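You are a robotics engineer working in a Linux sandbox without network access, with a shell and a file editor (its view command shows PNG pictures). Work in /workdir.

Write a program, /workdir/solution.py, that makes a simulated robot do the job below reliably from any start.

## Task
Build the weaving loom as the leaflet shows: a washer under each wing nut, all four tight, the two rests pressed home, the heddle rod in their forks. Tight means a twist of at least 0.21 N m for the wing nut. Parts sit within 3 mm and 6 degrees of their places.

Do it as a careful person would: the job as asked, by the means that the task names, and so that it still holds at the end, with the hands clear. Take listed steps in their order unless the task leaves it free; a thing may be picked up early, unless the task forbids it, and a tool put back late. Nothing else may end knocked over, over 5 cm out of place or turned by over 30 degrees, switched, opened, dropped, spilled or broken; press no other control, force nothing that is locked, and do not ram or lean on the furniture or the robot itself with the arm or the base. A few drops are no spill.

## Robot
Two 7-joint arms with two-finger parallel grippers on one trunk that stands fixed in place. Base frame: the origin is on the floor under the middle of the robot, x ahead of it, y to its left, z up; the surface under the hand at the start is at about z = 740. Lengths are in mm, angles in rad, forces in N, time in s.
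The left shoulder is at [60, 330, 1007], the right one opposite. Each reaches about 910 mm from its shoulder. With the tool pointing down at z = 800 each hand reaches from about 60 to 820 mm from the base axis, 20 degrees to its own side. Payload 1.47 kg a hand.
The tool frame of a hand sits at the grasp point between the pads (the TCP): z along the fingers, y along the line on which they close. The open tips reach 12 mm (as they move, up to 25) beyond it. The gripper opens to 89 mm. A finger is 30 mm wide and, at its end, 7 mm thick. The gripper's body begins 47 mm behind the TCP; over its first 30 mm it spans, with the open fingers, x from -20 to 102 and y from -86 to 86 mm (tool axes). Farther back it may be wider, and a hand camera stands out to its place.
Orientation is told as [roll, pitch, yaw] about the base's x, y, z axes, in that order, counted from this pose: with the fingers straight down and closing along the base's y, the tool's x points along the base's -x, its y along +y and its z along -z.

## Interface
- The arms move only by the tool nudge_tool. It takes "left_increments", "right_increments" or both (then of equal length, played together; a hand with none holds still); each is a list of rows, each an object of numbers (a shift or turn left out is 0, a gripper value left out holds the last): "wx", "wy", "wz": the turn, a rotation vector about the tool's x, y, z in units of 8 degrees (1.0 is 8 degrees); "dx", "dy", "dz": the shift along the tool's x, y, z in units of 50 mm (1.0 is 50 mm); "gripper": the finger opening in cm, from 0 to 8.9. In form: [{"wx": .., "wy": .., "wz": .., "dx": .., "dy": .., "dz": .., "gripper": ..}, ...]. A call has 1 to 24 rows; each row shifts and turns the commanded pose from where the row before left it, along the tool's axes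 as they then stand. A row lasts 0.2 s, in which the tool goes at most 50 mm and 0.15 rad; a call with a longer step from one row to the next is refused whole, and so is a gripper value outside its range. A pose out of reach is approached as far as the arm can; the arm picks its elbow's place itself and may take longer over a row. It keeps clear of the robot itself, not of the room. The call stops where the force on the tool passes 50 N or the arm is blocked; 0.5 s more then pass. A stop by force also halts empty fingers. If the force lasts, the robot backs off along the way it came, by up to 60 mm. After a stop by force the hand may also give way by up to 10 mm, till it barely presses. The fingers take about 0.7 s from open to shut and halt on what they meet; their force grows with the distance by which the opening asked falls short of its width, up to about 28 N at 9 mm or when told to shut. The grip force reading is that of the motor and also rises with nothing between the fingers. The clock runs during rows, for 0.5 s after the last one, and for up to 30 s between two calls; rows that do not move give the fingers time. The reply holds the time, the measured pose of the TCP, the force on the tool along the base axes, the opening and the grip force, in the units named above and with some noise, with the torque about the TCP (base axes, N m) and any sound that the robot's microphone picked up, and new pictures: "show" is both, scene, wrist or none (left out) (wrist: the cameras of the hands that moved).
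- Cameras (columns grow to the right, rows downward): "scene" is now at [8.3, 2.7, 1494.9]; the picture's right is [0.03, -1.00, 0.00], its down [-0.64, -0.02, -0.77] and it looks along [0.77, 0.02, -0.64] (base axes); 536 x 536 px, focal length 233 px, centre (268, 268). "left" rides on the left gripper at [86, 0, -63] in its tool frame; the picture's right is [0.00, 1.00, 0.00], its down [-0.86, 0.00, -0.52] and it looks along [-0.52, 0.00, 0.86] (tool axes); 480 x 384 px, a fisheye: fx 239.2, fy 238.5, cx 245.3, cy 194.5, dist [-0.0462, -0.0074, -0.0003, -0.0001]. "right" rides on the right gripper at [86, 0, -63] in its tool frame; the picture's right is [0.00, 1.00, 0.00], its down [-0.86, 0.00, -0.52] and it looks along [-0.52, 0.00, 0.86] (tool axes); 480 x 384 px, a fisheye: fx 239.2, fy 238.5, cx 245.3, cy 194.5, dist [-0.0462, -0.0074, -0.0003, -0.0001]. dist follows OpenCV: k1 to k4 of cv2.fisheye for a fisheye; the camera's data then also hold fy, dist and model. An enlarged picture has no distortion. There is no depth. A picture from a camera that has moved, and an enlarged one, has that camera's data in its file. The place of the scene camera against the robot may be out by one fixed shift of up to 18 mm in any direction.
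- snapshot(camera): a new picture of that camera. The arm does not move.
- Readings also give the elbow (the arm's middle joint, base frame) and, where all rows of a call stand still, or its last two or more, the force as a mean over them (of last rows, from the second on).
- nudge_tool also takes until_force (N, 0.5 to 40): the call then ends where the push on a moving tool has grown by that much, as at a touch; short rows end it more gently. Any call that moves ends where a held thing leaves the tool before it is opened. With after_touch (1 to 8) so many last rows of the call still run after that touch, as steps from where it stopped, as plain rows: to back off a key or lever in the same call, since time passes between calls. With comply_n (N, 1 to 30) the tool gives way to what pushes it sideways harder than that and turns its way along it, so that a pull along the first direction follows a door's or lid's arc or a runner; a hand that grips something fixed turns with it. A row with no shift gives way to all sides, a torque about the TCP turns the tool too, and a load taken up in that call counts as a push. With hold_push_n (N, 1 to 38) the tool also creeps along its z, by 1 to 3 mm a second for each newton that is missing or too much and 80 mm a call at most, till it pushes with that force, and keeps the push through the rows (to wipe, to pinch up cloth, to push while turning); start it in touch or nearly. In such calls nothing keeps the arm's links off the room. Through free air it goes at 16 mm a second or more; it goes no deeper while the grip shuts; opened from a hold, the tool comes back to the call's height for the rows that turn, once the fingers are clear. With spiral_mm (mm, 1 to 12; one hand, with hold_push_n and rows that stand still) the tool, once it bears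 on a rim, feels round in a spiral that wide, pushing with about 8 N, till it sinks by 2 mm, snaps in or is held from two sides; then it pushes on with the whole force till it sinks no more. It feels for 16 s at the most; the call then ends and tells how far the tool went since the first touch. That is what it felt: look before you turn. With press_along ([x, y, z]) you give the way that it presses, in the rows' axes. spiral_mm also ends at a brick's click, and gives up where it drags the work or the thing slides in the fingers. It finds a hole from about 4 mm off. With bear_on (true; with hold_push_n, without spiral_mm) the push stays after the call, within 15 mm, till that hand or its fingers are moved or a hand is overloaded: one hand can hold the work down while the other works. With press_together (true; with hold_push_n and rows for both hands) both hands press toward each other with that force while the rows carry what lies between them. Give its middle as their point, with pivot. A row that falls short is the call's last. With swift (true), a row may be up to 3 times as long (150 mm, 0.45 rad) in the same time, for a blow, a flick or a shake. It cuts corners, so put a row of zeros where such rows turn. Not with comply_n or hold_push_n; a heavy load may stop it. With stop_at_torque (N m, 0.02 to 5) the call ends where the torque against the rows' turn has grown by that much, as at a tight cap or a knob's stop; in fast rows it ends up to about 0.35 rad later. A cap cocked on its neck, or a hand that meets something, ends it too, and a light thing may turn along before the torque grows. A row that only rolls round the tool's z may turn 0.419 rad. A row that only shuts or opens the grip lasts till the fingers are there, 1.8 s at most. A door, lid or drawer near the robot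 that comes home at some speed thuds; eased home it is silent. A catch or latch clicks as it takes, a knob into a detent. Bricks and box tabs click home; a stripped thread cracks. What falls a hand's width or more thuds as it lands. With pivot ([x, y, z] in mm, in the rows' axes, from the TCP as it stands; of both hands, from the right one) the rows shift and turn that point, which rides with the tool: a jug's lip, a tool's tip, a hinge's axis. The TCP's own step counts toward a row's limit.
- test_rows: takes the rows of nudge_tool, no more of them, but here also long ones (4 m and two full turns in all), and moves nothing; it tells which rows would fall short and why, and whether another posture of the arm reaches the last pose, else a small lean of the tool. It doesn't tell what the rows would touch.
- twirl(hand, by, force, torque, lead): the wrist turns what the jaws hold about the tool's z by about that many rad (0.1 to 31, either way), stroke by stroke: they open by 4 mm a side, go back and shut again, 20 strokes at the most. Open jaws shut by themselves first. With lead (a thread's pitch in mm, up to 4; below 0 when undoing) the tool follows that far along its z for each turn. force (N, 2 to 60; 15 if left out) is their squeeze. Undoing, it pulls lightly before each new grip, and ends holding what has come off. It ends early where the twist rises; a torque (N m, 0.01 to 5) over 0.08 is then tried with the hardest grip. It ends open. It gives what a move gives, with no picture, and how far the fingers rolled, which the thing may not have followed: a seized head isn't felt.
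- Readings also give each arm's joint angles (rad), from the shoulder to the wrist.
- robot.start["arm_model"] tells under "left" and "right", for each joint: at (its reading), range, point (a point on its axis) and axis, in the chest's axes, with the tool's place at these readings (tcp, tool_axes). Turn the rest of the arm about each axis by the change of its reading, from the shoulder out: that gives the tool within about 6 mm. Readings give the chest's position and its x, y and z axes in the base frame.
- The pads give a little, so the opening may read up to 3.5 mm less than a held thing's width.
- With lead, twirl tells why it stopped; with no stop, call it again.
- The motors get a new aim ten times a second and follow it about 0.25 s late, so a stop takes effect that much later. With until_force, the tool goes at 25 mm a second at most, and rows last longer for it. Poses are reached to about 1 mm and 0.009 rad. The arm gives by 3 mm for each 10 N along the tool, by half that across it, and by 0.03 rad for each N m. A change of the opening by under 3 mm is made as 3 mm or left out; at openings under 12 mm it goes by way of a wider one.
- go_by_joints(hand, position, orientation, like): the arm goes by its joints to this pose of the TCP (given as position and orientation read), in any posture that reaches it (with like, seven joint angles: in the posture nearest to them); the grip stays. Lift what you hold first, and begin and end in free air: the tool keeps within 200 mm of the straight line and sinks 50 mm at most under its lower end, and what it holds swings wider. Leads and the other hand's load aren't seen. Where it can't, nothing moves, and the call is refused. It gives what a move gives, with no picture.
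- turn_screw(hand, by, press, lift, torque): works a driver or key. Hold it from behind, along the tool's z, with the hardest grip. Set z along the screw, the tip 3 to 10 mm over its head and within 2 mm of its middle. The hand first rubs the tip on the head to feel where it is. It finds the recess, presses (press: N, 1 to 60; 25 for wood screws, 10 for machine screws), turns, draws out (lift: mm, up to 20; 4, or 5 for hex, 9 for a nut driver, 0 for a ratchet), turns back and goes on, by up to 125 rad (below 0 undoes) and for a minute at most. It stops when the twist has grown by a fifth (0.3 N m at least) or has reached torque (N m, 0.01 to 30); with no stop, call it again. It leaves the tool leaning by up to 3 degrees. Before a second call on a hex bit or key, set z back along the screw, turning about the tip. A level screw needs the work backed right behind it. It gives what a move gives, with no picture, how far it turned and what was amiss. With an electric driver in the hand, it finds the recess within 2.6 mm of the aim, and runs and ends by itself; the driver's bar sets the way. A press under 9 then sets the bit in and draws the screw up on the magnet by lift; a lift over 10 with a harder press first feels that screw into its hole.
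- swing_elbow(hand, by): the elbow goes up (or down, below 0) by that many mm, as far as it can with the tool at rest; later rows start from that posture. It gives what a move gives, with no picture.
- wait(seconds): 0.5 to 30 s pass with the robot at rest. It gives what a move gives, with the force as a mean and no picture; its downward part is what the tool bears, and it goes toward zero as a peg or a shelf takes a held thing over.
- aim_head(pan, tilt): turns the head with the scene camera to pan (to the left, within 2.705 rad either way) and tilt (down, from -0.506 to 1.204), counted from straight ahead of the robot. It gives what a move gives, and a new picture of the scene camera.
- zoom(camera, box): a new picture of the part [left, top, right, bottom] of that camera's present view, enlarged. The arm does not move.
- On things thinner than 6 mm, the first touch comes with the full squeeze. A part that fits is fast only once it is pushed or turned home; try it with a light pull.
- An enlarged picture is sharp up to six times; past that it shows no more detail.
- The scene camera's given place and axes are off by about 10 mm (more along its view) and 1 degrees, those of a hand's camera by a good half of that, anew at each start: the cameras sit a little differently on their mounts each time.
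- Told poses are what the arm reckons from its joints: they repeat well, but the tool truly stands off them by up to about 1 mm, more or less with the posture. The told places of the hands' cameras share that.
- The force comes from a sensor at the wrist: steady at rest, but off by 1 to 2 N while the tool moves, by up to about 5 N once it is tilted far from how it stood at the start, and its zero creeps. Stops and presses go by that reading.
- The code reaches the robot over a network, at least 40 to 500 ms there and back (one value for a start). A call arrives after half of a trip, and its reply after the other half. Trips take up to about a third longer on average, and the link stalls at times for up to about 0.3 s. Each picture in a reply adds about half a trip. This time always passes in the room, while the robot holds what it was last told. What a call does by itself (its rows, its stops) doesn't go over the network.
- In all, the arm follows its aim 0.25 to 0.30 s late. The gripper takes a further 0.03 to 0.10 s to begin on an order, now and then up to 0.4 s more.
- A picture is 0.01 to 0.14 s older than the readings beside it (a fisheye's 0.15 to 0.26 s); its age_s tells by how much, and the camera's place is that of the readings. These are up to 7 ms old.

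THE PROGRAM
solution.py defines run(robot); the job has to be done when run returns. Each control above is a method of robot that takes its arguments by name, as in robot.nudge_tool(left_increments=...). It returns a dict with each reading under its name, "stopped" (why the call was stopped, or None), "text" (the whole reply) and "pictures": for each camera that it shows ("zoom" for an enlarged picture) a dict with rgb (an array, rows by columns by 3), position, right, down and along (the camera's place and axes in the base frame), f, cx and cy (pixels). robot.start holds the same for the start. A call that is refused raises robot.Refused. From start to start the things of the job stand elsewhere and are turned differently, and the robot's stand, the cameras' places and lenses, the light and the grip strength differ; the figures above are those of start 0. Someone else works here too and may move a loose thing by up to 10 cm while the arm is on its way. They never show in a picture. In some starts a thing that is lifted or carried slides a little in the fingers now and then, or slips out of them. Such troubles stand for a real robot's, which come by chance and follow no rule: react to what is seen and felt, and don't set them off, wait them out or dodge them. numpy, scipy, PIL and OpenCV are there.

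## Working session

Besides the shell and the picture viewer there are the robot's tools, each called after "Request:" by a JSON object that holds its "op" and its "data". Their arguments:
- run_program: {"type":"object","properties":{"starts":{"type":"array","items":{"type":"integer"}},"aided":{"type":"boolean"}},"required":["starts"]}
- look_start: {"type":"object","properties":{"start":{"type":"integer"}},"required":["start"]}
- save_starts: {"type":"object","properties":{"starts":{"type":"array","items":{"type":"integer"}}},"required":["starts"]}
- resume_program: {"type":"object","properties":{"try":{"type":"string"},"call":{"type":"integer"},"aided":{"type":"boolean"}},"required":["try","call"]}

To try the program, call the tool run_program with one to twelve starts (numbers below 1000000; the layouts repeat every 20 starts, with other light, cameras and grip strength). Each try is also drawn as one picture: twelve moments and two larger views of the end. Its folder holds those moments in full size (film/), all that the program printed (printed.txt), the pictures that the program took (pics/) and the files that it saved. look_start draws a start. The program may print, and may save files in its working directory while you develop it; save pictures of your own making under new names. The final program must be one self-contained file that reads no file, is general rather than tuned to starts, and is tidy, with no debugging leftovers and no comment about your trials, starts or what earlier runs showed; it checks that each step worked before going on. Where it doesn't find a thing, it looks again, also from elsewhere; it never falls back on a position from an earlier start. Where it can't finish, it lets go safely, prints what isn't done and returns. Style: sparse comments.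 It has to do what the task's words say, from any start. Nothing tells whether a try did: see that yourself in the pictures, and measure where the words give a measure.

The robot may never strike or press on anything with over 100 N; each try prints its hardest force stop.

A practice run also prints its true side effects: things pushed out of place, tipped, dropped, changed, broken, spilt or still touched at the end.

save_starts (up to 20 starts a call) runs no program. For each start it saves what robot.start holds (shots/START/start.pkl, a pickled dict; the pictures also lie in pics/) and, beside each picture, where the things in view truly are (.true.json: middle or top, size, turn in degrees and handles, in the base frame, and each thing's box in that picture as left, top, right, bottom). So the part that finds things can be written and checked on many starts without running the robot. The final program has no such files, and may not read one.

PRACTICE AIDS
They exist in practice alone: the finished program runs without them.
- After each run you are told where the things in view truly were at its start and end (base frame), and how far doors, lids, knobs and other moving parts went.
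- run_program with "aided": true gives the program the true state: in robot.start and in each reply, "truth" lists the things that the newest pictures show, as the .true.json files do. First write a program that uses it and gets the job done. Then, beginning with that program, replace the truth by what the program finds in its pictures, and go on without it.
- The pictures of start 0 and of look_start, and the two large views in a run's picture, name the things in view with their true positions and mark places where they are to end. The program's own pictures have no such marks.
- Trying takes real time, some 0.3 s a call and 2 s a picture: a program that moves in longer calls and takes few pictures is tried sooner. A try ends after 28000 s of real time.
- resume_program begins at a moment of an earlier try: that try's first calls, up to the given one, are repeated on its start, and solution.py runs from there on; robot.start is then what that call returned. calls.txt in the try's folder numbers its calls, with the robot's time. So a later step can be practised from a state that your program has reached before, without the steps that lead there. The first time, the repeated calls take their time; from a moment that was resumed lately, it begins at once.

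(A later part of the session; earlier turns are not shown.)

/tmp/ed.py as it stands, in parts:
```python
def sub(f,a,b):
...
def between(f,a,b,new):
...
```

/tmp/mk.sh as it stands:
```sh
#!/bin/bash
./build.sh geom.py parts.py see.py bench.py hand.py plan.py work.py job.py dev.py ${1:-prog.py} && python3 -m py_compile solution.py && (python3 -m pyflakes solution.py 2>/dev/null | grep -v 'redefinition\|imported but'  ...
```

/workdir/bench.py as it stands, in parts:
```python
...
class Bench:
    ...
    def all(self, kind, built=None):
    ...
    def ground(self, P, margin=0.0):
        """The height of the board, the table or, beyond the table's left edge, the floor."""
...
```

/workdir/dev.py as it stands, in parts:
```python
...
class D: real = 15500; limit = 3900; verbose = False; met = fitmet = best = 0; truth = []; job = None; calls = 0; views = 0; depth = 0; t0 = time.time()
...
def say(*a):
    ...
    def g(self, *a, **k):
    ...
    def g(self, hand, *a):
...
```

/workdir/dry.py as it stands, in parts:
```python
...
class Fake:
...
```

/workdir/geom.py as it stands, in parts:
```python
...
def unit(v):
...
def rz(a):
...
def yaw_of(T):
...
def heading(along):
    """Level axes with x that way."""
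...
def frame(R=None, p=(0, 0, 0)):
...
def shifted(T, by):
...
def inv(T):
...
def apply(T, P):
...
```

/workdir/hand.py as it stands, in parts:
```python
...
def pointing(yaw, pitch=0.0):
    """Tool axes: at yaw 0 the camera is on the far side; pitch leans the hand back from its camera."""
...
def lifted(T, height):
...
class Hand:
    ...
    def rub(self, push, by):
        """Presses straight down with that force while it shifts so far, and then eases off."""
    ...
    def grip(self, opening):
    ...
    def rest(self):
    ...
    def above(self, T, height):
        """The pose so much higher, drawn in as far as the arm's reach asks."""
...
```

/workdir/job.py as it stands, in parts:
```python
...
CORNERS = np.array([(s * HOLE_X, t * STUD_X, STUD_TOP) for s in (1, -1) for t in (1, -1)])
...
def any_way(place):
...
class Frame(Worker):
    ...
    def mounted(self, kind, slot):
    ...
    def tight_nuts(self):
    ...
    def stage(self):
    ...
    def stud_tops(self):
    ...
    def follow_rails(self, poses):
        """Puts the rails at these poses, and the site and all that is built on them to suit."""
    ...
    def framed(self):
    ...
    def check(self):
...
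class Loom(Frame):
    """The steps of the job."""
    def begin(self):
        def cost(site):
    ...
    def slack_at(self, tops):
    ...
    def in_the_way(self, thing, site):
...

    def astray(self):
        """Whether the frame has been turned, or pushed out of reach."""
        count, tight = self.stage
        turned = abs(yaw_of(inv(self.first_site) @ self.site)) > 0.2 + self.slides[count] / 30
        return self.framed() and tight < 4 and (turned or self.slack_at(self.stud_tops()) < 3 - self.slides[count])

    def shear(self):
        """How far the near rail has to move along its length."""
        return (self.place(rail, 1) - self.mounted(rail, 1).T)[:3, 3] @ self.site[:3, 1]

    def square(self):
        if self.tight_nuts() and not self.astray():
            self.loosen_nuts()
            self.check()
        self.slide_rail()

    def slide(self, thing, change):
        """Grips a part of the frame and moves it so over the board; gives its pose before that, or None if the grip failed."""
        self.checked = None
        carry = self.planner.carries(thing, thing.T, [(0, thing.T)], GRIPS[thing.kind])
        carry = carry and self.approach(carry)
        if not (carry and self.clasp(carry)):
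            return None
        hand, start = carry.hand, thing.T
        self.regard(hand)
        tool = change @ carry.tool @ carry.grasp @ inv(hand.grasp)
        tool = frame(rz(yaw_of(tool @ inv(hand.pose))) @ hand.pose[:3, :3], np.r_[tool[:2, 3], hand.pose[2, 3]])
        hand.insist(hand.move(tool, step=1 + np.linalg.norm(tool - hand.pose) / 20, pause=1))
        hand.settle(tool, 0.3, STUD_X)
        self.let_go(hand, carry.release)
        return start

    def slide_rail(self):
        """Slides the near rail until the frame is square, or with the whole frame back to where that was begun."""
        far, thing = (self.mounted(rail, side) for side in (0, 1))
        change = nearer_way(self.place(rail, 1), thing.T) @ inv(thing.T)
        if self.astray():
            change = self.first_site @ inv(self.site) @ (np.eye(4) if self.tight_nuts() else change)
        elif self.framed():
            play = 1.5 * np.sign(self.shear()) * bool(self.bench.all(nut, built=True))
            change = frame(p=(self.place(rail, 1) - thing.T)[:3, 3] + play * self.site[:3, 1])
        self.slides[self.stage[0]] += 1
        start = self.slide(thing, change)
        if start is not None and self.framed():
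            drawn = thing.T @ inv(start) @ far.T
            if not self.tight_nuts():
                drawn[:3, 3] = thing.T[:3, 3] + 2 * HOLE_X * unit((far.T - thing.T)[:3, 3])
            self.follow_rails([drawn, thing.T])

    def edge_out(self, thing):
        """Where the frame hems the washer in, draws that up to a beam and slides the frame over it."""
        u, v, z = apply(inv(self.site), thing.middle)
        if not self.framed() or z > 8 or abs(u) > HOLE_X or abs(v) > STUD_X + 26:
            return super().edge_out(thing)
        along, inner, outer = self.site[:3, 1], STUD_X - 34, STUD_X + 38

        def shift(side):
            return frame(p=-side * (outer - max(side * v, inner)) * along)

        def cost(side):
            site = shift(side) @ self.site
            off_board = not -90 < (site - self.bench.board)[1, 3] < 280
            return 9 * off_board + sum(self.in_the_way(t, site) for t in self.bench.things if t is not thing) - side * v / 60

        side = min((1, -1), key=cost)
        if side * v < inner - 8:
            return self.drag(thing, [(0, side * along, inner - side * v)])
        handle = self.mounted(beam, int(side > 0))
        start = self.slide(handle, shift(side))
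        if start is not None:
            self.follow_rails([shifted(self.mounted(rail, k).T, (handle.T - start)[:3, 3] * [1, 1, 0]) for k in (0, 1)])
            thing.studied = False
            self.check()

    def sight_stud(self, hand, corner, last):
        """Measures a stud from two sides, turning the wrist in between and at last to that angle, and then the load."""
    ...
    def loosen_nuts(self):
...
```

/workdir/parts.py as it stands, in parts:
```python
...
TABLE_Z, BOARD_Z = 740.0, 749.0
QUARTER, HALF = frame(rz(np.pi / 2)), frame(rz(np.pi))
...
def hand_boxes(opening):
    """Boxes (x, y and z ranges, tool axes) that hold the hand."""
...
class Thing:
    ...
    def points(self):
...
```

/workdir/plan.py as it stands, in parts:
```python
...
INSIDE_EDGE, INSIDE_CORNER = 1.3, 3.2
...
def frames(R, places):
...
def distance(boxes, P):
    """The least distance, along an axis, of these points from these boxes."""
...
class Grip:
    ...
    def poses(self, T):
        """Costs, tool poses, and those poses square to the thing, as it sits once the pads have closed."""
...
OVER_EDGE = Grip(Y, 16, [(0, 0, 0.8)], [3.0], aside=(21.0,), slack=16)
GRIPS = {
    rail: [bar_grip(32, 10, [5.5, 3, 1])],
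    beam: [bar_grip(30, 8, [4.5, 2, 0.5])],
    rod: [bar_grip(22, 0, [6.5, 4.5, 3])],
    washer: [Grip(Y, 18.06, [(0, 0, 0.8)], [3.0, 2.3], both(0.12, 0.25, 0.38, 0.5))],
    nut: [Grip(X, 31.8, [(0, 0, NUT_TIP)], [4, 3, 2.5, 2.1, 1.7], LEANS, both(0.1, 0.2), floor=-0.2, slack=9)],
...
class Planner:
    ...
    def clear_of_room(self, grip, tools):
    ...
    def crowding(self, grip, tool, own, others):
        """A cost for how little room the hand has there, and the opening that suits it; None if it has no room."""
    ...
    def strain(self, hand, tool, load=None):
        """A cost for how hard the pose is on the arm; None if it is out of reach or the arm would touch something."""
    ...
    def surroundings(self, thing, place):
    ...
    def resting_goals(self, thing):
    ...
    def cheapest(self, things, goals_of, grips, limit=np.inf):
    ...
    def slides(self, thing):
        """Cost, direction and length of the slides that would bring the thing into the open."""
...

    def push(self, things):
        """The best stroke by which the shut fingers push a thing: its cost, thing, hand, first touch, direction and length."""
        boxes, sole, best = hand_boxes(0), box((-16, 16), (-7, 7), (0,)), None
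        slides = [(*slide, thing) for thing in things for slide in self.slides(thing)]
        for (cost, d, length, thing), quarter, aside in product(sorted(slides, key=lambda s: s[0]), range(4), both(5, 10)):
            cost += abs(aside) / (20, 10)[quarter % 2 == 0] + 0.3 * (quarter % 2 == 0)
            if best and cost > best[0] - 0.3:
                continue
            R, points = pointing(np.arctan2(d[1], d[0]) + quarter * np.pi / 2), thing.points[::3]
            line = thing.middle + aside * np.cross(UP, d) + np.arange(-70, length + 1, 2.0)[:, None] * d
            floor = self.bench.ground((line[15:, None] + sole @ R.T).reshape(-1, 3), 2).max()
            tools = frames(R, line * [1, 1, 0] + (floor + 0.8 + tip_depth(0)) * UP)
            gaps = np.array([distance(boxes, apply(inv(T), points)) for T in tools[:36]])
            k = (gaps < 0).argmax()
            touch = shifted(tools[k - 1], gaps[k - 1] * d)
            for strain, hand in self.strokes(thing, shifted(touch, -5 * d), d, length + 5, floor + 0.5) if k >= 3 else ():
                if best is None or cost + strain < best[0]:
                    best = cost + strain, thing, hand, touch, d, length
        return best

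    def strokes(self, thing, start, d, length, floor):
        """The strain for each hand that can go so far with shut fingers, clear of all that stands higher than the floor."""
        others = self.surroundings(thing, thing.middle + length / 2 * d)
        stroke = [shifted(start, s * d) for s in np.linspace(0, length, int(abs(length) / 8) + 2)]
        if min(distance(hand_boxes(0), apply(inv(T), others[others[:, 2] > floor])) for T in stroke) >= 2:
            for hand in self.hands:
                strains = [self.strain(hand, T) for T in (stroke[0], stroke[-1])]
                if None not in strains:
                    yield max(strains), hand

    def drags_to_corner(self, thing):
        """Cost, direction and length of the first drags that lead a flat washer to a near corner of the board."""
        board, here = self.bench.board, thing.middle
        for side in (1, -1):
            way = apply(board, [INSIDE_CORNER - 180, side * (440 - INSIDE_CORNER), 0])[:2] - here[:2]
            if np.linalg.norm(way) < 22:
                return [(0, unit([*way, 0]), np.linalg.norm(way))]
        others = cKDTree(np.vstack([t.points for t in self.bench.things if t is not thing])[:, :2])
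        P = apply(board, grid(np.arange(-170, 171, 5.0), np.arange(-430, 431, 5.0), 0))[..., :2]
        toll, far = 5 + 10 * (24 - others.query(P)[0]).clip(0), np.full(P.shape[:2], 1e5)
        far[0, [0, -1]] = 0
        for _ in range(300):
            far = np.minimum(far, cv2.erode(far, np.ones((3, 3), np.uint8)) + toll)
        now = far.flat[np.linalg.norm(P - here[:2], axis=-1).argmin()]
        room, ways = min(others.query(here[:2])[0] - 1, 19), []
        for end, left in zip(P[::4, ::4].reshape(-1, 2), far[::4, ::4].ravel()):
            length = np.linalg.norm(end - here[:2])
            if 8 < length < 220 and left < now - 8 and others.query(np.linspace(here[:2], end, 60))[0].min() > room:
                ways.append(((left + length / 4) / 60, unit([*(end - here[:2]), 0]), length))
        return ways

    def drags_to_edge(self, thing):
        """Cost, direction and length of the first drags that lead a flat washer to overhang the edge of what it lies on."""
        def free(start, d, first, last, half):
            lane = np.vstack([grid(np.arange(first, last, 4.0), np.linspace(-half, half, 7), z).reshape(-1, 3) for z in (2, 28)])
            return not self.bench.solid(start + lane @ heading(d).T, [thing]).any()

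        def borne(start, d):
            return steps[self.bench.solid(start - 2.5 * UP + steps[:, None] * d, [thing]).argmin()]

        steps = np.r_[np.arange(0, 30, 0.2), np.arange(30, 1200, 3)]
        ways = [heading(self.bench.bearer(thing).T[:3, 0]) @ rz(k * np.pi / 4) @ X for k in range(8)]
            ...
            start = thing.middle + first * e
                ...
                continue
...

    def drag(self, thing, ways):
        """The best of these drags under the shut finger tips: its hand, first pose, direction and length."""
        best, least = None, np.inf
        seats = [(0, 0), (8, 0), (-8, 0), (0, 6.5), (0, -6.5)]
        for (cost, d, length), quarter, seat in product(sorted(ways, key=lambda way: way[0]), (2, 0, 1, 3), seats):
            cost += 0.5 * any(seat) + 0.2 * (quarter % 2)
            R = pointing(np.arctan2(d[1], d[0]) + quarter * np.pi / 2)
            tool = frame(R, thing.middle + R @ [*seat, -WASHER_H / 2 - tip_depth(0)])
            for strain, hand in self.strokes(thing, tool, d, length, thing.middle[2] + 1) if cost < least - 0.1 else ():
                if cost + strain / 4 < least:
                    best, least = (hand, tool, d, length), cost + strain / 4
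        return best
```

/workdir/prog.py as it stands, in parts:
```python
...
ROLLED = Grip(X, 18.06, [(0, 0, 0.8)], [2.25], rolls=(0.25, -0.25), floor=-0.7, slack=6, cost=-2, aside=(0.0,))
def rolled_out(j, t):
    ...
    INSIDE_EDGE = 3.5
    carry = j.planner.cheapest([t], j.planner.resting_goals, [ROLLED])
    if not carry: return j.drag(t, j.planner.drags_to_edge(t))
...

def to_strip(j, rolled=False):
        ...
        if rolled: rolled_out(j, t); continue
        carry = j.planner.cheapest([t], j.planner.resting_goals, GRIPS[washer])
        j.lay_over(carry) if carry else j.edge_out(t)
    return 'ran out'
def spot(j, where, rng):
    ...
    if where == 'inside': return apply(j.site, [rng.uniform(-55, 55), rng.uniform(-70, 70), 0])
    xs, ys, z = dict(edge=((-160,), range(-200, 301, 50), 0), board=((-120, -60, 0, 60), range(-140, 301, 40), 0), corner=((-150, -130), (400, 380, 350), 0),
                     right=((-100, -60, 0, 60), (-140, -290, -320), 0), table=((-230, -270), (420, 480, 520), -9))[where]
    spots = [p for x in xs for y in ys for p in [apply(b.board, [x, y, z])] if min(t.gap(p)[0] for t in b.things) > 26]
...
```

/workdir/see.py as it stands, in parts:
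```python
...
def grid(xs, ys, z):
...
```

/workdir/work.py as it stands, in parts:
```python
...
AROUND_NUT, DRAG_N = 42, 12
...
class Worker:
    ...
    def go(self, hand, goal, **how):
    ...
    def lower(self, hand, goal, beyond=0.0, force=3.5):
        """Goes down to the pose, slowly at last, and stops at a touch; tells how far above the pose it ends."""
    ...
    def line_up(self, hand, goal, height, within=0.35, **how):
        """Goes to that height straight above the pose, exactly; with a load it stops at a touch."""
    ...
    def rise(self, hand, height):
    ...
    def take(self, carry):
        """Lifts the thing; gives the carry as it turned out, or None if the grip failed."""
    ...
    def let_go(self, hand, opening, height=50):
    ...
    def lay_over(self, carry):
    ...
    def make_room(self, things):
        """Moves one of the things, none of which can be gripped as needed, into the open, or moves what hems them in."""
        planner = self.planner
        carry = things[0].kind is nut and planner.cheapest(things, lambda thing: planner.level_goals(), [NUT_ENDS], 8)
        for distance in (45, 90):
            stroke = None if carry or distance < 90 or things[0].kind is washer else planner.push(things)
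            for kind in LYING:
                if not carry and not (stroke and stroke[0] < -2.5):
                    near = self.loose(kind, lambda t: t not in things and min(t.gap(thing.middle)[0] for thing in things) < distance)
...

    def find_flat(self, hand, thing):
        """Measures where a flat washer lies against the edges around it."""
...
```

```bash
cd /workdir; python3 - <<'EOF'
from ed import *
between('plan.py', "    def strokes(self", "    def drags_to_edge(self", '''    def strokes(self, thing, start, d, length, floor):
        """The strain for each hand that can go so far with shut fingers, clear of all that stands higher than the floor."""
        stroke = np.array([shifted(start, s * d) for s in np.linspace(0, length, int(abs(length) / 8) + 2)])
        hands = [hand for hand in self.hands if hand.arm.slack(stroke).min() > 7]
        others = self.surroundings(thing, thing.middle + length / 2 * d) if hands else None
        if hands and all(distance(hand_boxes(0), apply(inv(T), others[others[:, 2] > floor])) >= 2 for T in stroke):
            for hand in hands:
                strains = [self.strain(hand, T) for T in (stroke[0], stroke[-1])]
                if None not in strains:
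                    yield max(strains), hand

    def drags_to_corner(self, thing):
        """Cost, direction and length of the first drags that lead a flat washer to a near corner of the board."""
        board, here = self.bench.board, thing.middle
        for side in (1, -1):
            way = apply(board, [INSIDE_CORNER - 180, side * (440 - INSIDE_CORNER), 0])[:2] - here[:2]
            if np.linalg.norm(way) < 22:
                return [(0, unit([*way, 0]), np.linalg.norm(way))]
        others = cKDTree(np.vstack([t.points for t in self.bench.things if t is not thing])[:, :2])
        P = apply(board, grid(np.arange(-170, 171, 5.0), np.arange(-430, 431, 5.0), 24))
        slack = np.max([hand.arm.slack(frames(pointing(0), P.reshape(-1, 3))) for hand in self.hands], 0).reshape(P.shape[:2])
        P = P[..., :2]
        gaps = others.query(P)[0]
        toll, far = np.where((slack > 12) & (gaps > 18), 5 + 10 * (24 - gaps).clip(0), 1e6), np.full(gaps.shape, 1e6)
        far[0, [0, -1]] = 1e6 * (gaps[0, [0, -1]] < 30)
        for _ in range(300):
            far = np.minimum(far, cv2.erode(far, np.ones((3, 3), np.uint8)) + toll)
        now = far.flat[np.linalg.norm(P - here[:2], axis=-1).argmin()]
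        room, ways = min(others.query(here[:2])[0] - 1, 19), []
        for end, left in zip(P[::4, ::4].reshape(-1, 2), far[::4, ::4].ravel()):
            length = np.linalg.norm(end - here[:2])
            if 8 < length < 220 and left < now - 8 and others.query(np.linspace(here[:2], end, 60))[0].min() > room:
                ways.append(((left + length / 4) / 60, unit([*(end - here[:2]), 0]), length))
        return sorted(ways, key=lambda way: way[0])[:40]

''')
between('work.py', "    def edge_out(self", "    def find_flat(self", '''    def edge_out(self, thing):
        """Draws a washer that lies flat toward a corner of the board, or else an edge, over which its rim can be pinched."""
        planner, board = self.planner, self.bench.board
        if abs(thing.T[2, 3] - BOARD_Z) < 3 and self.drag(thing, planner.drags_to_corner(thing)):
            thing.T = frame(board[:3, :3] @ heading(np.sign(apply(inv(board), thing.middle))), thing.T[:3, 3])
        elif carry := planner.cheapest([thing], planner.resting_goals, [OVER_EDGE]):
            self.lay_over(carry)
        elif not self.drag(thing, planner.drags_to_edge(thing)):
            self.make_room([thing])

''')
between('work.py', "    def drag(self", "    def push(self", '''    def drag(self, thing, ways):
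        """Draws a flat washer one of these ways under the finger tips; tells whether any of them was open."""
        stroke = self.planner.drag(thing, ways)
        if stroke is None:
            return False
        hand, tool, d, length = stroke
        thing.T = frame(heading(d), thing.T[:3, 3])
        if length > 0.5:
            self.go(hand, hand.above(tool, 45), opening=0)
            self.line_up(hand, tool, 8, 0.5)
            hand.rest()
            hand.in_air = hand.felt
            if self.lower(hand, tool, 2.5, 2.5) < 2.5:
                hand.rub(DRAG_N, length * d)
                thing.T = shifted(thing.T, length * d)
            else:
                self.planner.failed.append((hand, tool))
            self.rise(hand, 50)
            hand.grip(AROUND_NUT)
            self.find_flat(hand, thing)
        return True

''')
sub('job.py', """        if side * v < inner - 8:
            return self.drag(thing, [(0, side * along, inner - side * v)])
""", """        if side * v < inner - 8 and self.drag(thing, [(0, side * along, inner - side * v)]):
            return
""")
sub('job.py', "return frame(p=-side * (outer - max(side * v, inner)) * along)", "return frame(p=-side * (outer - side * v) * along)")
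sub('job.py', """        def cost(side):
            site = shift(side) @ self.site
""", """        def cost(side):
            site = shifted(self.site, -side * (outer - max(side * v, inner)) * along)
""")
sub('job.py', """        def shift(side):
            return frame(p=-side * (outer - side * v) * along)

""", "")
sub('job.py', "start = self.slide(handle, shift(side))", "start = self.slide(handle, frame(p=-side * (outer - side * v) * along))")
EOF
cat ed.py; grep -n "def edge_out" -A 26 job.py; ./mk.sh; (W=0 timeout 250 python3 dry.py "[10]"; W=1 timeout 250 python3 dry.py "[11]") > tmp/o1 2>&1 & (W=9 timeout 250 python3 dry.py "[6]";  W=4 timeout 250 python3 dry.py "[14]"; W=6 timeout 200 python3 dry.py "[16]") > tmp/o2 2>&1; wait; cat tmp/o1 tmp/o2
```

```text
def sub(f,a,b):
    s=open(f).read(); assert s.count(a)==1,(f,a,s.count(a)); open(f,'w').write(s.replace(a,b))
def between(f,a,b,new):
    s=open(f).read(); i=s.index(a); j=s.index(b,i) if b else len(s); open(f,'w').write(s[:i]+new+s[j:])
309:    def edge_out(self, thing):
310-        """Where the frame hems the washer in, draws that up to a beam and slides the frame over it."""
311-        u, v, z = apply(inv(self.site), thing.middle)
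312-        if not self.framed() or z > 8 or abs(u) > HOLE_X or abs(v) > STUD_X + 26:
313-            return super().edge_out(thing)
314-        along, inner, outer = self.site[:3, 1], STUD_X - 34, STUD_X + 38
315-
316-        def cost(side):
317-            site = shifted(self.site, -side * (outer - max(side * v, inner)) * along)
318-            off_board = not -90 < (site - self.bench.board)[1, 3] < 280
319-            return 9 * off_board + sum(self.in_the_way(t, site) for t in self.bench.things if t is not thing) - side * v / 60
320-
321-        side = min((1, -1), key=cost)
322-        if side * v < inner - 8 and self.drag(thing, [(0, side * along, inner - side * v)]):
323-            return
324-        handle = self.mounted(beam, int(side > 0))
325-        start = self.slide(handle, frame(p=-side * (outer - side * v) * along))
326-        if start is not None:
327-            self.follow_rails([shifted(self.mounted(rail, k).T, (handle.T - start)[:3, 3] * [1, 1, 0]) for k in (0, 1)])
328-            thing.studied = False
329-            self.check()
330-
331-    def sight_stud(self, hand, corner, last):
332-        """Measures a stud from two sides, turning the wrist in between and at last to that angle, and then the load."""
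333-        top, views = self.stud_tops()[corner], []
334-        for angle in (last - 1.45 * np.sign(last), last):
335-            hand.insist(hand.follow(hand.wound(angle), pause=2))
board failed at 76; corner failed at 194; corner failed at 307; 
10: t 307 cpu 19 jumps 23 clasp:5 PRINT:12right ok at 175; corner ok at 287; corner ok at 393; 
11: t 393 cpu 6 jumps 21 clasp:6frame ok at 134; beam ok at 249; inside ok at 463; 
6: t 463 cpu 32 jumps 29 clasp:11rail ok at 84; table ran out at 177; rail ran out at 260; 
14: t 260 cpu 17 jumps 18 clasp:5R ran out at 60; R ran out at 85; R ran out at 110; R ran out at 136; 
16: t 136 cpu 51 jumps 11 clasp:4
```

```bash
cd /workdir; grep -E 'RESULT|PRINT|FLAT|edge_out|flat|rub|clasp|ROLLED' tmp/dry/14.log | cut -c1-130 | sed -n 8,30p; echo;  grep -E 'RESULT|PRINT|FLAT|edge_out|flat|rub|clasp|ROLLED' tmp/dry/16.log | cut -c1-130 | head -n 12
```

```text
  61.4 #0  clasp <[420.  45. 769.] right c5.8 w16+16 p0/r0->p0 [ 519. -275.  757.]>
  84.2 #0 RESULT rail ok
  89.7 #0 clasp <[ 699. -275.  757.] right c1.5 w18+14 p29/r0->p29 [409. 390. 748.]>
 110.3 #0 FLAT [409. 390. 740.]
 121.9 #0 flat [409.  390.  740.8]
 121.9 #0 edge_out <washer [409. 390. 740.] yaw 0.0 tilt 0.0>
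 154.6 #0  rub l [409.  390.  763.8] [  0. 168.   0.] [0.0, 0.0, 0.0]z-2.6 [0.0, 0.0, 0.0]z-5.3 [0.0, 0.0, 0.0]z-7.8 [0.0, 0.0, 0.
 158.4 #0  flat [409.  558.  740.8]
 158.4 #0 edge_out <washer [409. 558. 740.] yaw 90.0 tilt 0.0>
 172.8 #0  rub l [409.  558.  763.8] [0.  9.7 0. ] [0.0, 0.0, 0.0]z-3.6 [0.0, 0.0, 0.0]z-7.3 [0.0, 0.0, 0.0]z-10.9 [0.0, 0.0, 0.0]
 176.6 #0  flat [409.  567.7 740.8]
 176.6 #0 edge_out <washer [409.  567.7 740. ] yaw 90.0 tilt 0.0>
 176.6 #0 edge_out <washer [409.  567.7 740. ] yaw 90.0 tilt 0.0>
 176.6 #0 edge_out <washer [409.  567.7 740. ] yaw 90.0 tilt 0.0>
 176.6 #0 edge_out <washer [409.  567.7 740. ] yaw 90.0 tilt 0.0>
 176.6 #0 edge_out <washer [409.  567.7 740. ] yaw 90.0 tilt 0.0>
 176.6 #0 edge_out <washer [409.  567.7 740. ] yaw 90.0 tilt 0.0>
 176.6 #0 edge_out <washer [409.  567.7 740. ] yaw 90.0 tilt 0.0>
 176.6 #0 edge_out <washer [409.  567.7 740. ] yaw 90.0 tilt 0.0>
 176.6 #0 edge_out <washer [409.  567.7 740. ] yaw 90.0 tilt 0.0>
 176.6 #0 edge_out <washer [409.  567.7 740. ] yaw 90.0 tilt 0.0>
 176.6 #0 RESULT table ran out
 187.6 #0 clasp <[ 638. -275.  757.] right c0.2 w18+14 p0/r0->p0 [427.  58. 777.]>

  12.0 #0 clasp <[ 518. -225.  757.] right c0.2 w18+14 p0/r0->p0 [479. -30. 757.]>
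  31.6 #0 FLAT [479. -30. 749.]
  36.7 #0 flat [479.  -30.  749.8]
  55.8 #0 rub r [479.  -30.  772.8] [-16.5   0.    0. ] [0.0, 0.0, 0.0]z-5.6 [0.0, 0.0, 0.0]z-11.1 [0.0, 0.0, 0.0]z-16.6 [0.0, 0.0
  59.6 #0 flat [462.5 -30.  749.8]
  59.6 #0 RESULT R ran out
  65.1 #0 clasp <[ 578. -225.  757.] right c0.2 w18+14 p0/r0->p0 [479.  20. 757.]>
  84.8 #0 FLAT [479.  20. 749.]
  84.8 #0 RESULT R ran out
  90.4 #0 clasp <[ 638. -225.  757.] right c0.2 w18+14 p0/r0->p0 [479. 220. 757.]>
 110.4 #0 FLAT [479. 220. 749.]
 110.4 #0 RESULT R ran out
```

```bash
cd /workdir; cat > t_dbg.py <<'EOF'
import sys; sys.argv=['x']; __name__='dbg'
exec(open('dry.py').read())
import builtins
pr=lambda *a: sys.stdout.write(' '.join(map(str,a))+'\n')
for n,p,yaw,grip in ((14,[409,567.7,740],np.pi/2,OVER_EDGE),(16,[462.5,-30,749],np.pi,ROLLED)):
    D.n=n; _LOG=open('tmp/dry/x.log','w'); f=Fake(n); j=Loom(f); j.begin(); pl=j.planner
    t=j.bench.all(washer)[0]; t.T=frame(rz(yaw),p); pr(n,j.bench.board[:3,3])
    goals=pl.resting_goals(t); pr('goals',len(goals))
    for costs,tools,sq in grip.poses(t.T):
        c=pl.clear_of_room(grip,tools); T=tools[0]; P=apply(T,grip.lows); h=P[:,2]-j.bench.ground(P,1.5)-grip.heights
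        pr(costs,T[:3,3].round(1),T[:3,0].round(2),c,'worst',h.min().round(2),grip.lows[h.argmin()].round(1),P[:,2].min().round(1))
        if c[0]:
            pr(' room',pl.crowding(grip,T,t.points[::3],pl.surroundings(t,t.T[:3,3])),[pl.strain(h,T) for h in j.hands])
            ends=np.array([g[1] for g in goals])@inv(t.T)@sq[0]; pr(' ends',pl.clear_of_room(grip,ends).sum(), [[pl.strain(h,e) for e in ends[:4]] for h in j.hands],[round(h.arm.slack(ends).max()) for h in j.hands])
EOF
timeout 100 python3 t_dbg.py
```

```text
14 [639. -30. 749.]
goals 8
[5.63] [409.  588.7 761.8] [-0. -1.  0.] [ True] worst 58.79 [ 20.  -60.4 -42. ] 736.4
 room (0.0, 32) [np.float64(0.2391628787779408), None]
 ends 8 [[None, None, None, None], [np.float64(0.6519288112184871), np.float64(0.09346293502732272), np.float64(0.6257226759285344), np.float64(0.0822191243390698)]] [-22, 283]
[5.63] [409.  546.7 761.8] [0. 1. 0.] [False] worst -5.1 [-12.1  14.9  25.4] 736.4
16 [639.  20. 749.]
goals 8
[0.] [457.1 -30.  770.9] [-0. -1.  0.] [ True] worst 1.19 [ -9.  -13.   25.4] 742.3
 room (0.0, 24.06) [np.float64(0.1340515529243355), np.float64(1.7772547620168284)]
 ends 8 [[None, None, None, None], [np.float64(0.15943193023646673), np.float64(0.19014436567402898), np.float64(0.15086456911129442), np.float64(0.18090136701896659)]] [4, 253]
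[0.] [467.9 -30.  770.9] [-0. -1.  0.] [False] worst -5.99 [-12.1 -16.   25.4] 742.3
[0.] [467.9 -30.  770.9] [0. 1. 0.] [False] worst -5.99 [-12.1  16.   25.4] 742.3
[0.] [457.1 -30.  770.9] [0. 1. 0.] [ True] worst 1.19 [-9.  13.  25.4] 742.3
 room (0.0, 24.06) [np.float64(1.781103181667847), np.float64(0.14511883928843508)]
 ends 8 [[None, None, None, None], [np.float64(0.19014436567402898), np.float64(0.15943193023646673), np.float64(0.18090136701896659), np.float64(0.15086456911129442)]] [4, 253]
```

```bash
cd /workdir; python3 - <<'EOF'
from ed import *
sub('plan.py', """        for side in (1, -1):
            way = apply(board, [INSIDE_CORNER - 180, side * (440 - INSIDE_CORNER), 0])[:2] - here[:2]
""", """        for side in (1, -1):
            way = self.on_corner(side)[:2, 3] - here[:2]
""")
sub('plan.py', "    def drags_to_corner(self, thing):", '''    def on_corner(self, side):
        """The pose of a washer whose rim overhangs a near corner of the board on two sides."""
        return self.bench.board @ frame(heading([-1, side, 0]), [INSIDE_CORNER - 180, side * (440 - INSIDE_CORNER), 0])

    def drags_to_corner(self, thing):''')
between('work.py', "        planner, board = self.planner, self.bench.board\n        if abs(thing.T[2, 3] - BOARD_Z) < 3 and", "            self.lay_over(carry)\n        elif not self.drag", '''        planner = self.planner
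        corner = planner.on_corner(np.sign(apply(inv(self.bench.board), thing.middle)[1]))
        if abs(thing.T[2, 3] - BOARD_Z) < 3 and self.drag(thing, planner.drags_to_corner(thing)):
            thing.T = frame(corner[:3, :3], thing.T[:3, 3])
        elif carry := planner.cheapest([thing], lambda t: planner.resting_goals(t) + [(3.0, corner)], [OVER_EDGE]):
''')
sub('prog.py', "carry = j.planner.cheapest([t], j.planner.resting_goals, [ROLLED])", "carry = j.planner.cheapest([t], lambda t: [(c, T @ QUARTER) for c, T in j.planner.resting_goals(t)], [ROLLED])")
sub('prog.py', "board=((-120, -60, 0, 60), range(-140, 301, 40), 0)", "board=((-130, -90, -50), range(-140, 301, 40), 0)")
sub('prog.py', "right=((-100, -60, 0, 60), (-140, -290, -320), 0)", "right=((-120, -80, -40), (-140, -200, -290, -320), 0)")
sub('prog.py', """        carry = j.planner.cheapest([t], j.planner.resting_goals, GRIPS[washer])
""", """        carry = j.planner.cheapest([t], lambda t: j.planner.resting_goals(t) + [(4 + c, lifted(T, 0)) for c, T in any_way(apply(j.bench.board, [-120, 100, 8]))], GRIPS[washer])
        if carry and abs(carry.goal[1, 3] - j.bench.board[1, 3] - 100) < 30:
            carry = j.take(carry)
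            if carry:
                say('TAKEN'); h = carry.hand; j.go(h, h.above(carry.goal @ inv(h.grasp), 35)); j.lower(h, carry.goal @ inv(h.grasp), 3); j.let_go(h, 26, 42); j.bench.things.remove(t)
            continue
""")
EOF
grep -n "def heading" -A 4 geom.py; ./mk.sh; (W=0 timeout 250 python3 dry.py "[10]"; W=2 timeout 250 python3 dry.py "[12]"; W=5 timeout 250 python3 dry.py "[15]";  W=7 timeout 200 python3 dry.py "[17]") > tmp/o1 2>&1 & (W=4 timeout 250 python3 dry.py "[14]"; W=6 timeout 200 python3 dry.py "[16]"; W=3 timeout 250 python3 dry.py "[13]"; W=9 timeout 250 python3 dry.py "[19]") > tmp/o2 2>&1; wait; cat tmp/o1 tmp/o2
```

```text
42:def heading(along):
43-    """Level axes with x that way."""
44-    return rz(np.arctan2(along[1], along[0]))
45-
46-
board ok at 232; corner ok at 346; corner ok at 448; 
10: t 448 cpu 4 jumps 22 clasp:6corner ok at 109; board ok at 277; corner ok at 381; 
12: t 381 cpu 3 jumps 19 clasp:6table ok at 117; rail ok at 200; rail ok at 281; 
15: t 281 cpu 7 jumps 18 clasp:6R ran out at 313; R ran out at 617; R ran out at 919; R ran out at 1221; 
17: t 1221 cpu 7 jumps 106 clasp:4rail ok at 84; table ok at 230; rail ok at 314; 
14: t 314 cpu 9 jumps 22 clasp:7R ran out at 307; R ran out at 607; R ran out at 909; R ran out at 1211; 
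16: t 1211 cpu 8 jumps 104 clasp:4right ran out at 423; board ran out at 765; 
13: t 765 cpu 23 jumps 31 clasp:2frame ok at 132; beam ok at 256; inside ok at 742; 
19: t 742 cpu 49 jumps 53 clasp:14 PRINT:1 ARM NEAR:1 out of reach:30
```

```bash
cd /workdir; for n in 13 19; do grep -E 'RESULT|PRINT|FLAT|edge_out|flat|rub|clasp|ROLLED|slide|NEAR' tmp/dry/$n.log | cut -c1-130 | awk -v n=$n 'n==13 && NR<14 || n==19 && NR>14' | head -n 44; echo; done;  grep -E 'RESULT|PRINT|FLAT|edge_out|flat|rub|clasp|ROLLED' tmp/dry/16.log | cut -c1-130 | head -n 8
```

```text
  12.8 #0 clasp <[518. -75. 757.] right c0.2 w18+14 p0/r0->p0 [ 599. -150.  757.]>
  32.1 #0 FLAT [ 599. -150.  749.]
  37.4 #0 flat [ 599.  -150.   749.8]
  37.4 #0 edge_out <washer [ 599. -150.  749.] yaw 0.0 tilt 0.0>
  69.2 #0  rub r [ 599.  -150.   772.8] [-130.   50.    0.] [0.0, 0.0, 0.0]z-6.8 [0.0, 0.0, 0.0]z-13.5 [0.0, 0.0, 0.0]z-20.2 [0.0,
  73.0 #0  flat [ 469.  -100.   749.8]
  73.0 #0 edge_out <washer [ 469. -100.  749.] yaw -135.0 tilt 0.0>
 111.2 #0  rub l [ 469.  -100.   772.8] [ 20. 120.   0.] [0.0, 0.0, 0.0]z-7.4 [0.0, 0.0, 0.0]z-14.8 [0.0, 0.0, 0.0]z-22.1 [0.0, 0.
 115.0 #0  flat [489.   20.  749.8]
 115.0 #0 edge_out <washer [489.  20. 749.] yaw -135.0 tilt 0.0>
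 144.9 #0  rub l [489.   20.  772.8] [100.  40.   0.] [0.0, 0.0, 0.0]z-5.9 [0.0, 0.0, 0.0]z-11.8 [0.0, 0.0, 0.0]z-17.5 [0.0, 0.0, 
 148.7 #0  flat [589.   60.  749.8]
 148.7 #0 edge_out <washer [589.  60. 749.] yaw -135.0 tilt 0.0>

 255.6 #0 RESULT beam ok
 266.4 #0 clasp <[ 628. -175.  757.] right c0.4 w18+14 p0/r0->p0 [612. 107. 757.]>
 286.5 #0 FLAT [612. 107. 749.]
 292.0 #0 flat [612.3 106.8 749.8]
 292.0 #0 edge_out <washer [612.3 106.8 749. ] yaw 0.0 tilt 0.0>
 325.0 #0  ARM NEAR 1
 332.8 #0  rub l [612.3 106.8 772.8] [  -0.  -143.6   -0. ] [0.0, 0.0, 0.0]z-7.5 [0.0, 0.0, 0.0]z-14.9 [0.0, 0.0, 0.0]z-22.2 [0.0,
 336.6 #0  flat [612.3 -36.9 749.8]
 336.6 #0 edge_out <washer [612.3 -36.9 749. ] yaw -90.0 tilt 0.0>
 336.6 #0  slide <beam [621.1 165.8 769. ] yaw 179.6 tilt 0.0> [ 0. 72.  0.]
 343.5 #0   clasp <[621. 166. 781.] left c0.1 w30+14 p0/r0->p0 [621. 166. 769.]>
 372.3 #0 flat [612.3 -36.9 749.8]
 372.3 #0 edge_out <washer [612.3 -36.9 749. ] yaw -90.0 tilt 0.0>
 409.8 #0  rub r [612.3 -36.9 772.8] [ -93.3 -103.1    0. ] [0.0, 0.0, 0.0]z-8.2 [0.0, 0.0, 0.0]z-16.4 [0.0, 0.0, 0.0]z-24.5 [0.0,
 413.6 #0  flat [ 519.  -140.   749.8]
 413.6 #0 edge_out <washer [ 519. -140.  749.] yaw -135.0 tilt 0.0>
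 450.6 #0  rub r [ 519.  -140.   772.8] [  -0. -200.    0.] [0.0, 0.0, 0.0]z-5.2 [0.0, 0.0, 0.0]z-10.4 [0.0, 0.0, 0.0]z-15.5 [0.0,
 454.4 #0  flat [ 519.  -340.   749.8]
 454.4 #0 edge_out <washer [ 519. -340.  749.] yaw -135.0 tilt 0.0>
 469.8 #0  rub r [ 519.  -340.   772.8] [  0. -20.   0.] [0.0, 0.0, 0.0]z-4.4 [0.0, 0.0, 0.0]z-8.8 [0.0, 0.0, 0.0]z-13.2 [0.0, 0.0
 473.6 #0  flat [ 519.  -360.   749.8]
 473.6 #0 edge_out <washer [ 519. -360.  749.] yaw -135.0 tilt 0.0>
 492.2 #0  rub r [ 519.  -360.   772.8] [-6.8 -6.8  0. ] [0.0, 0.0, 0.0]z-4.5 [0.0, 0.0, 0.0]z-8.9 [0.0, 0.0, 0.0]z-13.2 [0.0, 0.0
 496.0 #0  flat [ 512.2 -366.8  749.8]
 498.0 #0 clasp <[ 512. -367.  750.] right c0.8 w18+14 p0/r0->p0 [713. -71. 791.]>
 576.3 #0 PRINT a washer does not go onto its stud [89.0, 18.06]
 592.1 #0 slide_rail
 592.1 #0  slide <rail [529.1 120.5 749. ] yaw -90.0 tilt 0.0> [ -0.1 -70.5  -0. ]
 596.8 #0   clasp <[529. 121. 773.] right c0.2 w32+14 p0/r0->p0 [529. 121. 749.]>
 628.8 #0 slide_rail
 628.8 #0  slide <rail [529.  50. 749.] yaw -90.0 tilt 0.0> [ 0. -0. -0.]
 637.4 #0   clasp <[529.  50. 773.] right c0.2 w32+14 p0/r0->p0 [529.  50. 749.]>
 666.5 #0 slide_rail
 666.5 #0  slide <rail [529.  50. 749.] yaw -90.0 tilt 0.0> [-11.7  64.7  -0. ]
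 675.1 #0   clasp <[529.  50. 773.] right c0.2 w32+14 p0/r0->p0 [529.  50. 749.]>
 716.8 #0 clasp <[ 513. -366.  750.] right c1.5 w18+14 p0/r0->p-0 [701.  -3. 791.]>
 742.0 #0 RESULT inside ok

  12.0 #0 clasp <[ 518. -225.  757.] right c0.2 w18+14 p0/r0->p0 [479. -30. 757.]>
  31.6 #0 FLAT [479. -30. 749.]
  36.7 #0 flat [479.  -30.  749.8]
  55.8 #0 rub r [479.  -30.  772.8] [-16.5   0.    0. ] [0.0, 0.0, 0.0]z-5.6 [0.0, 0.0, 0.0]z-11.1 [0.0, 0.0, 0.0]z-16.6 [0.0, 0.0
  59.6 #0 flat [462.5 -30.  749.8]
  72.5 #0 ROLLED 9.0
  82.8 #0 flat [462.5 -30.  749.8]
  95.5 #0 ROLLED 9.0
```

```bash
cd /workdir; python3 - <<'EOF'
from ed import *
between('job.py', "    def astray(self):", "    def shear(self):", '''    def astray(self):
        """Whether the frame has been turned, or pushed to where it is hard to reach."""
        count, tight = self.stage
        turned = abs(yaw_of(inv(self.first_site) @ self.site)) > 0.2 + self.slides[count] / 30
        needed = min(self.slack_at(apply(self.first_site, CORNERS)) - 10, 10) - 2 * self.slides[count]
        return self.framed() and tight < 4 and (turned or self.slack_at(self.stud_tops()) < needed)

''')
between('job.py', "    def square(self):", "    def slide(self, thing", '''    def square(self):
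        drift = (self.first_site - self.site)[:3, 3] @ self.site[:3, 1]
        if self.astray() and abs(drift) > 20:
            self.slide_frame(drift)
        else:
            if self.tight_nuts() and not self.astray():
                self.loosen_nuts()
                self.check()
            self.slide_rail()
        self.slides[self.stage[0]] += 1

''')
sub('job.py', "        self.slides[self.stage[0]] += 1\n        start = self.slide(thing, change)", "        start = self.slide(thing, change)")
between('job.py', "        handle = self.mounted(beam, int(side > 0))\n", "    def sight_stud(", '''        self.slide_frame(-side * (outer - side * v))
        thing.studied = False
        self.check()

''')
sub('job.py', "    def edge_out(self, thing):", '''    def slide_frame(self, by):
        """Draws the frame so far to the left by one of its beams."""
        handle = self.mounted(beam, int(by < 0))
        start = self.slide(handle, frame(p=by * self.site[:3, 1]))
        if start is not None:
            self.follow_rails([shifted(self.mounted(rail, k).T, (handle.T - start)[:3, 3] * [1, 1, 0]) for k in (0, 1)])

    def edge_out(self, thing):''')
EOF
./mk.sh; cat > t_dbg.py <<'EOF'
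import sys; sys.argv=['x']; __name__='dbg'
exec(open('dry.py').read())
out=[]
for n in range(20):
    D.n=n; _LOG=open('tmp/dry/x.log','w'); f=Fake(n); j=Loom(f); j.begin(); out.append((n,round(j.slack_at(apply(j.first_site,CORNERS)))))
sys.stdout.write(str(out)+'\n')
EOF
timeout 100 python3 t_dbg.py & W=9 timeout 250 python3 dry.py "[19]"; wait;  grep -E 'RESULT|PRINT|slide|NEAR' tmp/dry/19.log | cut -c1-130
```

```text
[(0, 20), (1, 56), (2, 57), (3, 20), (4, 57), (5, 20), (6, 30), (7, 56), (8, 51), (9, 17), (10, 20), (11, 17), (12, 30), (13, 56), (14, 69), (15, 56), (16, 51), (17, 30), (18, 20), (19, 17)]
frame ok at 132; beam ok at 256; inside ok at 661; 
19: t 661 cpu 48 jumps 44 clasp:12 PRINT:1 ARM NEAR:1 out of reach:30 132.4 #0 RESULT frame ok
 255.6 #0 RESULT beam ok
 325.0 #0  ARM NEAR 1
 336.6 #0  slide <beam [621.1 165.8 769. ] yaw 179.6 tilt 0.0> [ 0. 72.  0.]
 576.3 #0 PRINT a washer does not go onto its stud [89.0, 18.06]
 592.1 #0 slide <beam [621.1   1.8 769. ] yaw 179.6 tilt 0.0> [ -0.  -69.1  -0. ]
 661.1 #0 RESULT inside ok
```

```bash
cd /workdir; python3 - <<'EOF'
from ed import *
between('job.py', "            off_board = not -90", "        side = min((1, -1), key=cost)", '''            off_board = not -90 < (site - self.bench.board)[1, 3] < 280
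            blocking = sum(self.in_the_way(t, site) for t in self.bench.things if t is not thing)
            return 9 * off_board + blocking + max(10 - self.slack_at(apply(site, CORNERS)), 0) / 10 - side * v / 60

''')
EOF
./mk.sh; (W=9 timeout 250 python3 dry.py "[19]" &  W=8 timeout 250 python3 dry.py "[18]"; wait); cat dev.py | sed -n 1,191p | cut -c1-200 | head -n 120
```

```text
frame ok at 133; inside ok at 360; 
18: t 360 cpu 24 jumps 25 clasp:8frame ok at 132; beam ok at 256; inside ok at 661; 
19: t 661 cpu 45 jumps 44 clasp:12 PRINT:1 ARM NEAR:1 out of reach:30import pickle, os, time, traceback, functools, sys, io
np.set_printoptions(precision=2, suppress=True, linewidth=200)
_LOG = open('dev.log', 'w')
_PKL = open('log.pkl', 'wb')
class D: real = 15500; limit = 3900; verbose = False; met = fitmet = best = 0; truth = []; job = None; calls = 0; views = 0; depth = 0; t0 = time.time()
def now(): return D.job.state['time_s'] if D.job else 0
def say(*a):
    print(f'{now():6.1f} #{D.calls}' + ' ' * D.depth, *a, file=_LOG, flush=True)
import re as _re
START = int(_re.search(r'start(\d+)', os.getcwd()).group(1)) if _re.search(r'start(\d+)', os.getcwd()) else -1
def six(T):
    return np.r_[T[:3,3], Rot.from_matrix(T[:3,:3]).as_rotvec()*100]
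def pose_text(T):
    return f'{T[:3,3].round(1)} yaw {np.degrees(np.arctan2(T[1,0],T[0,0])):.1f} tilt {np.degrees(np.arccos(np.clip(T[2,2],-1,1))):.1f}'
def brief(a):
    if isinstance(a, Thing): return f'<{a.kind.name} {pose_text(a.T)}>'
    if isinstance(a, (Hand, Kind)): return a.name
    if isinstance(a, Carry):
        e = a.goal @ inv(a.grasp); lean = lambda T: np.degrees(np.arcsin(T[2,0])).round()
        return f'<{a.thing.middle.round()} {a.hand.name} c{a.cost:.1f} w{a.grip.width:.0f}+{a.opening-a.grip.width:.0f} p{lean(a.tool):.0f}/r{np.degrees(np.arcsin(a.tool[2,1])):.0f}->p{lean(e):.0f} {a
    if isinstance(a, np.ndarray): return str(a[:3,3].round(1)) if a.shape == (4,4) else str(a.round(2).tolist()) if a.size < 10 else '..'
    if isinstance(a, tuple): return '(' + ' '.join(map(brief, a)) + ')'
    if isinstance(a, (list, View, dict)): return '..'
    if isinstance(a, float): return f'{a:.2f}'
    return str(a) if not hasattr(a, '__dict__') else ''
def rep(h, tag=''):
    say(tag, h.pose[:3,3], 'aim', (h.aim-h.pose)[:3,3].round(1), 'w', h.opening, 'F', h.reading('wrist_force'), 'M', h.reading('ft_torque')[2], 'J7', h.joints[6])
def trace(cls, name, after=None, quiet=False):
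    f = getattr(cls, name)
    @functools.wraps(f)
    def g(self, *a, **k):
        if not quiet: say(name, *map(brief, a)); D.depth += 1
        t = time.process_time()
        try: r = f(self, *a, **k)
        finally: D.depth -= not quiet
        if after: after(self, r, *a, **k)
        elif quiet: say(name, *map(brief, a), '->', brief(r), f'{time.process_time()-t:.1f}s')
        return r
    setattr(cls, name, g)
def world():
    return [(t.kind.name, t.T.copy(), t.built and (t.slot, t.offset, t.fast)) for t in D.job.bench.things] if D.job and D.job.bench else []
def _zoomed(h, v, *a):
    v.id = D.views; D.views += 1
    pickle.dump(dict(tag='view', id=v.id, hand=h.name, jpg=cv2.imencode('.png', v.rgb)[1], T=v.T, told=v.told, f=v.f, c=v.c, k=v.k, cast=v.cast, tool=v.tool, opening=h.opening, time=now(), world=world
def keep_world(tag):
    pickle.dump(dict(tag='world', why=tag, id=D.views, world=world(), fix={h.name:(h.fix,h.cast,h.mount) for h in D.job.hands}), _PKL); _PKL.flush()
trace(Hand, 'zoom', _zoomed, True)
def _called(h, r, control, **k):
    extra = [l for l in h.state['text'].split('\n') if not _re.match(r'(time_s|left_|right_|chest|head pan|\w+ joints allow|stopped in)', l) and l.strip() and not _re.search(r'stops so far|^hardest', 
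    if r or extra: say('  !', control, r, '|', ' '.join(extra)[:260], 'q', h.joints.round(1).tolist() if 'lean' in str(r) or 'block' in str(r) else '')
    if 'hold_push_n' in k and (r or 'stop_at_torque' not in k) or D.verbose: rep(h, '   ' + ' '.join(f'{a}={b}' for a, b in k.items() if 'incr' not in a))
trace(Hand, 'call', _called, True)
trace(Loom, 'caught', lambda s, r, h: say('caught', r, h.felt, h.in_air), True)
trace(Loom, 'grip_anew', lambda s, r, h, p: say('regrip', r, (h.pose[:3,3]-p).round(1), h.opening) if r or D.verbose or np.abs(h.pose[:3,3]-p).max() > 1.2 else None, True)
_wring0 = Hand.wring
def _wring(h, push, rolls):
    notes, p = [], h.pose
    def told():
        for r in rolls:
            notes.append(f'{h.borne.round(2).tolist()} +{r:.2f}'); yield r
        notes.append(str(h.borne.round(2).tolist()))
    try: return _wring0(h, push, told())
    finally: say('wring', h.name[0], p[:3,3].round(), *notes, 'end', h.borne[:3].round(1), (h.pose-p)[:3,3].round(1))
Hand.wring = _wring
_rub0 = Hand.rub
def _rub(h, push, by):
    p, notes, m = h.pose, [], h.move
    def move(*a, **k):
        r = m(*a, **k); notes.append(str(h.borne[:3].round(1).tolist()) + f'z{h.pose[2,3]-p[2,3]:.1f}'); return r
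    h.move = move
    try: return _rub0(h, push, by)
    finally: del h.move; say('rub', h.name[0], p[:3,3].round(1), by.round(1), *notes, 'went', (h.pose-p)[:3,3].round(1))
Hand.rub = _rub
_flat0 = Loom.find_flat
def _flat(s, h, t):
    before = t.T.copy(); B = s.bench.board.copy()
    try: return _flat0(s, h, t)
    finally:
        d = t.T[:3, 0]; edge = s.bench.solid(t.middle - 2.5 * UP + np.arange(0, 300, 0.1)[:, None] * d, [t]).argmin() / 10
        say('flat', f'v{D.views-1}', t.middle.round(1), 'd', (t.T - before)[:3, 3].round(1), 'edge', edge, 'board', (s.bench.board - B)[:2, 3].round(1), 'brink', round(s.bench.brink, 1), f'met {D.met:
Loom.find_flat = _flat
_locate0 = Loom.locate
def _locate(s, views):
    before = s.layout()
    try: _locate0(s, views)
    finally: say('locate', f'v{D.views-len(views)}', ((s.layout() - before) * [1, 1, 57.3, 1]).round(1))
Loom.locate = _locate
for n in ('slide_rail','loosen_nuts','survey','study','clasp','put','put_aside','put_back','push','make_room','edge_out','slide'):
    if hasattr(Loom, n): trace(Loom, n)
trace(Planner, 'first_carry', None, True)
trace(Loom, 'audit', lambda s, r: say('audit', [brief(t) for t in r], 'built', len(s.built()), (apply(inv(s.site), s.stud_tops()) - CORNERS)[2:, :2].round(1).tolist() if s.mounted(rail, 0) and s.mount
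trace(Loom, 'lower', lambda s, r, h, g, *a, **k: say('lower', f'{r:.2f}', 'miss', (h.pose-g)[:2,3], 'F', h.reading('wrist_force'), 'w', h.opening), True)
trace(Hand, 'grip', lambda h, r, o: say('grip', round(o,1), h.opening) if h.opening > o + 1.5 or o < 9 and h.opening < 5 else None, True)
def _fit(b, r, views, thing, *a, **k): D.met = r[1]; D.best = max(D.best, r[1])
trace(Bench, 'fit', _fit, True)
def _best(b, r, *a, **k): D.met = r[1]
trace(Bench, 'best_pose', _best, True); trace(Bench, 'held_pose', _best, True)
def wrap_measure(name):
    f = getattr(Loom, name)
    def g(self, hand, *a):
        thing = a[0] if a else hand.load
        before = thing.T.copy() if a else hand.grasp.copy(); v = D.views
        try: return f(self, hand, *a)
        finally:
            new = thing.T if a else hand.grasp
            say(name, f'v{v}', hand.name[0], brief(thing) if a else f'w {hand.opening} ' + pose_text(new), 'd', six(inv(before) @ new).round(1), f'met {D.met:.2f}'); keep_world(name)
    setattr(Loom, name, g)
wrap_measure('inspect'); wrap_measure('regard')
def _studied(s, r, thing):
    keep_world('study'); say('  ', f'v{D.views-2}', f'met {D.met:.2f}', *[brief(t) for t in s.bench.all(thing.kind) if np.linalg.norm(t.middle - thing.middle) < 2 * thing.kind.radius])
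trace(Loom, 'study', _studied, True)
def _refit(self, views, point, *a):
    before = self.site
    try: return _refit0(self, views, point, *a)
    finally: say('refit', f'v{D.views-len(views)}', (apply(self.site @ inv(before), point) - point).round(1), f'{np.degrees(yaw_of(self.site @ inv(before))):.1f} met {D.fitmet:.2f}'); keep_world('refi
_refit0 = Loom.refit; Loom.refit = _refit
def print(*a, **k):
    if sys.exc_info()[1] is not None and not isinstance(sys.exc_info()[1], Trouble): say('BUG', traceback.format_exc())
    say('PRINT', *a, [h.opening for h in D.job.hands]) if 'file' not in k else __builtins__['print'](*a, **k) if isinstance(__builtins__, dict) else __builtins__.print(*a, **k)
def _stock(s, r, views):
```

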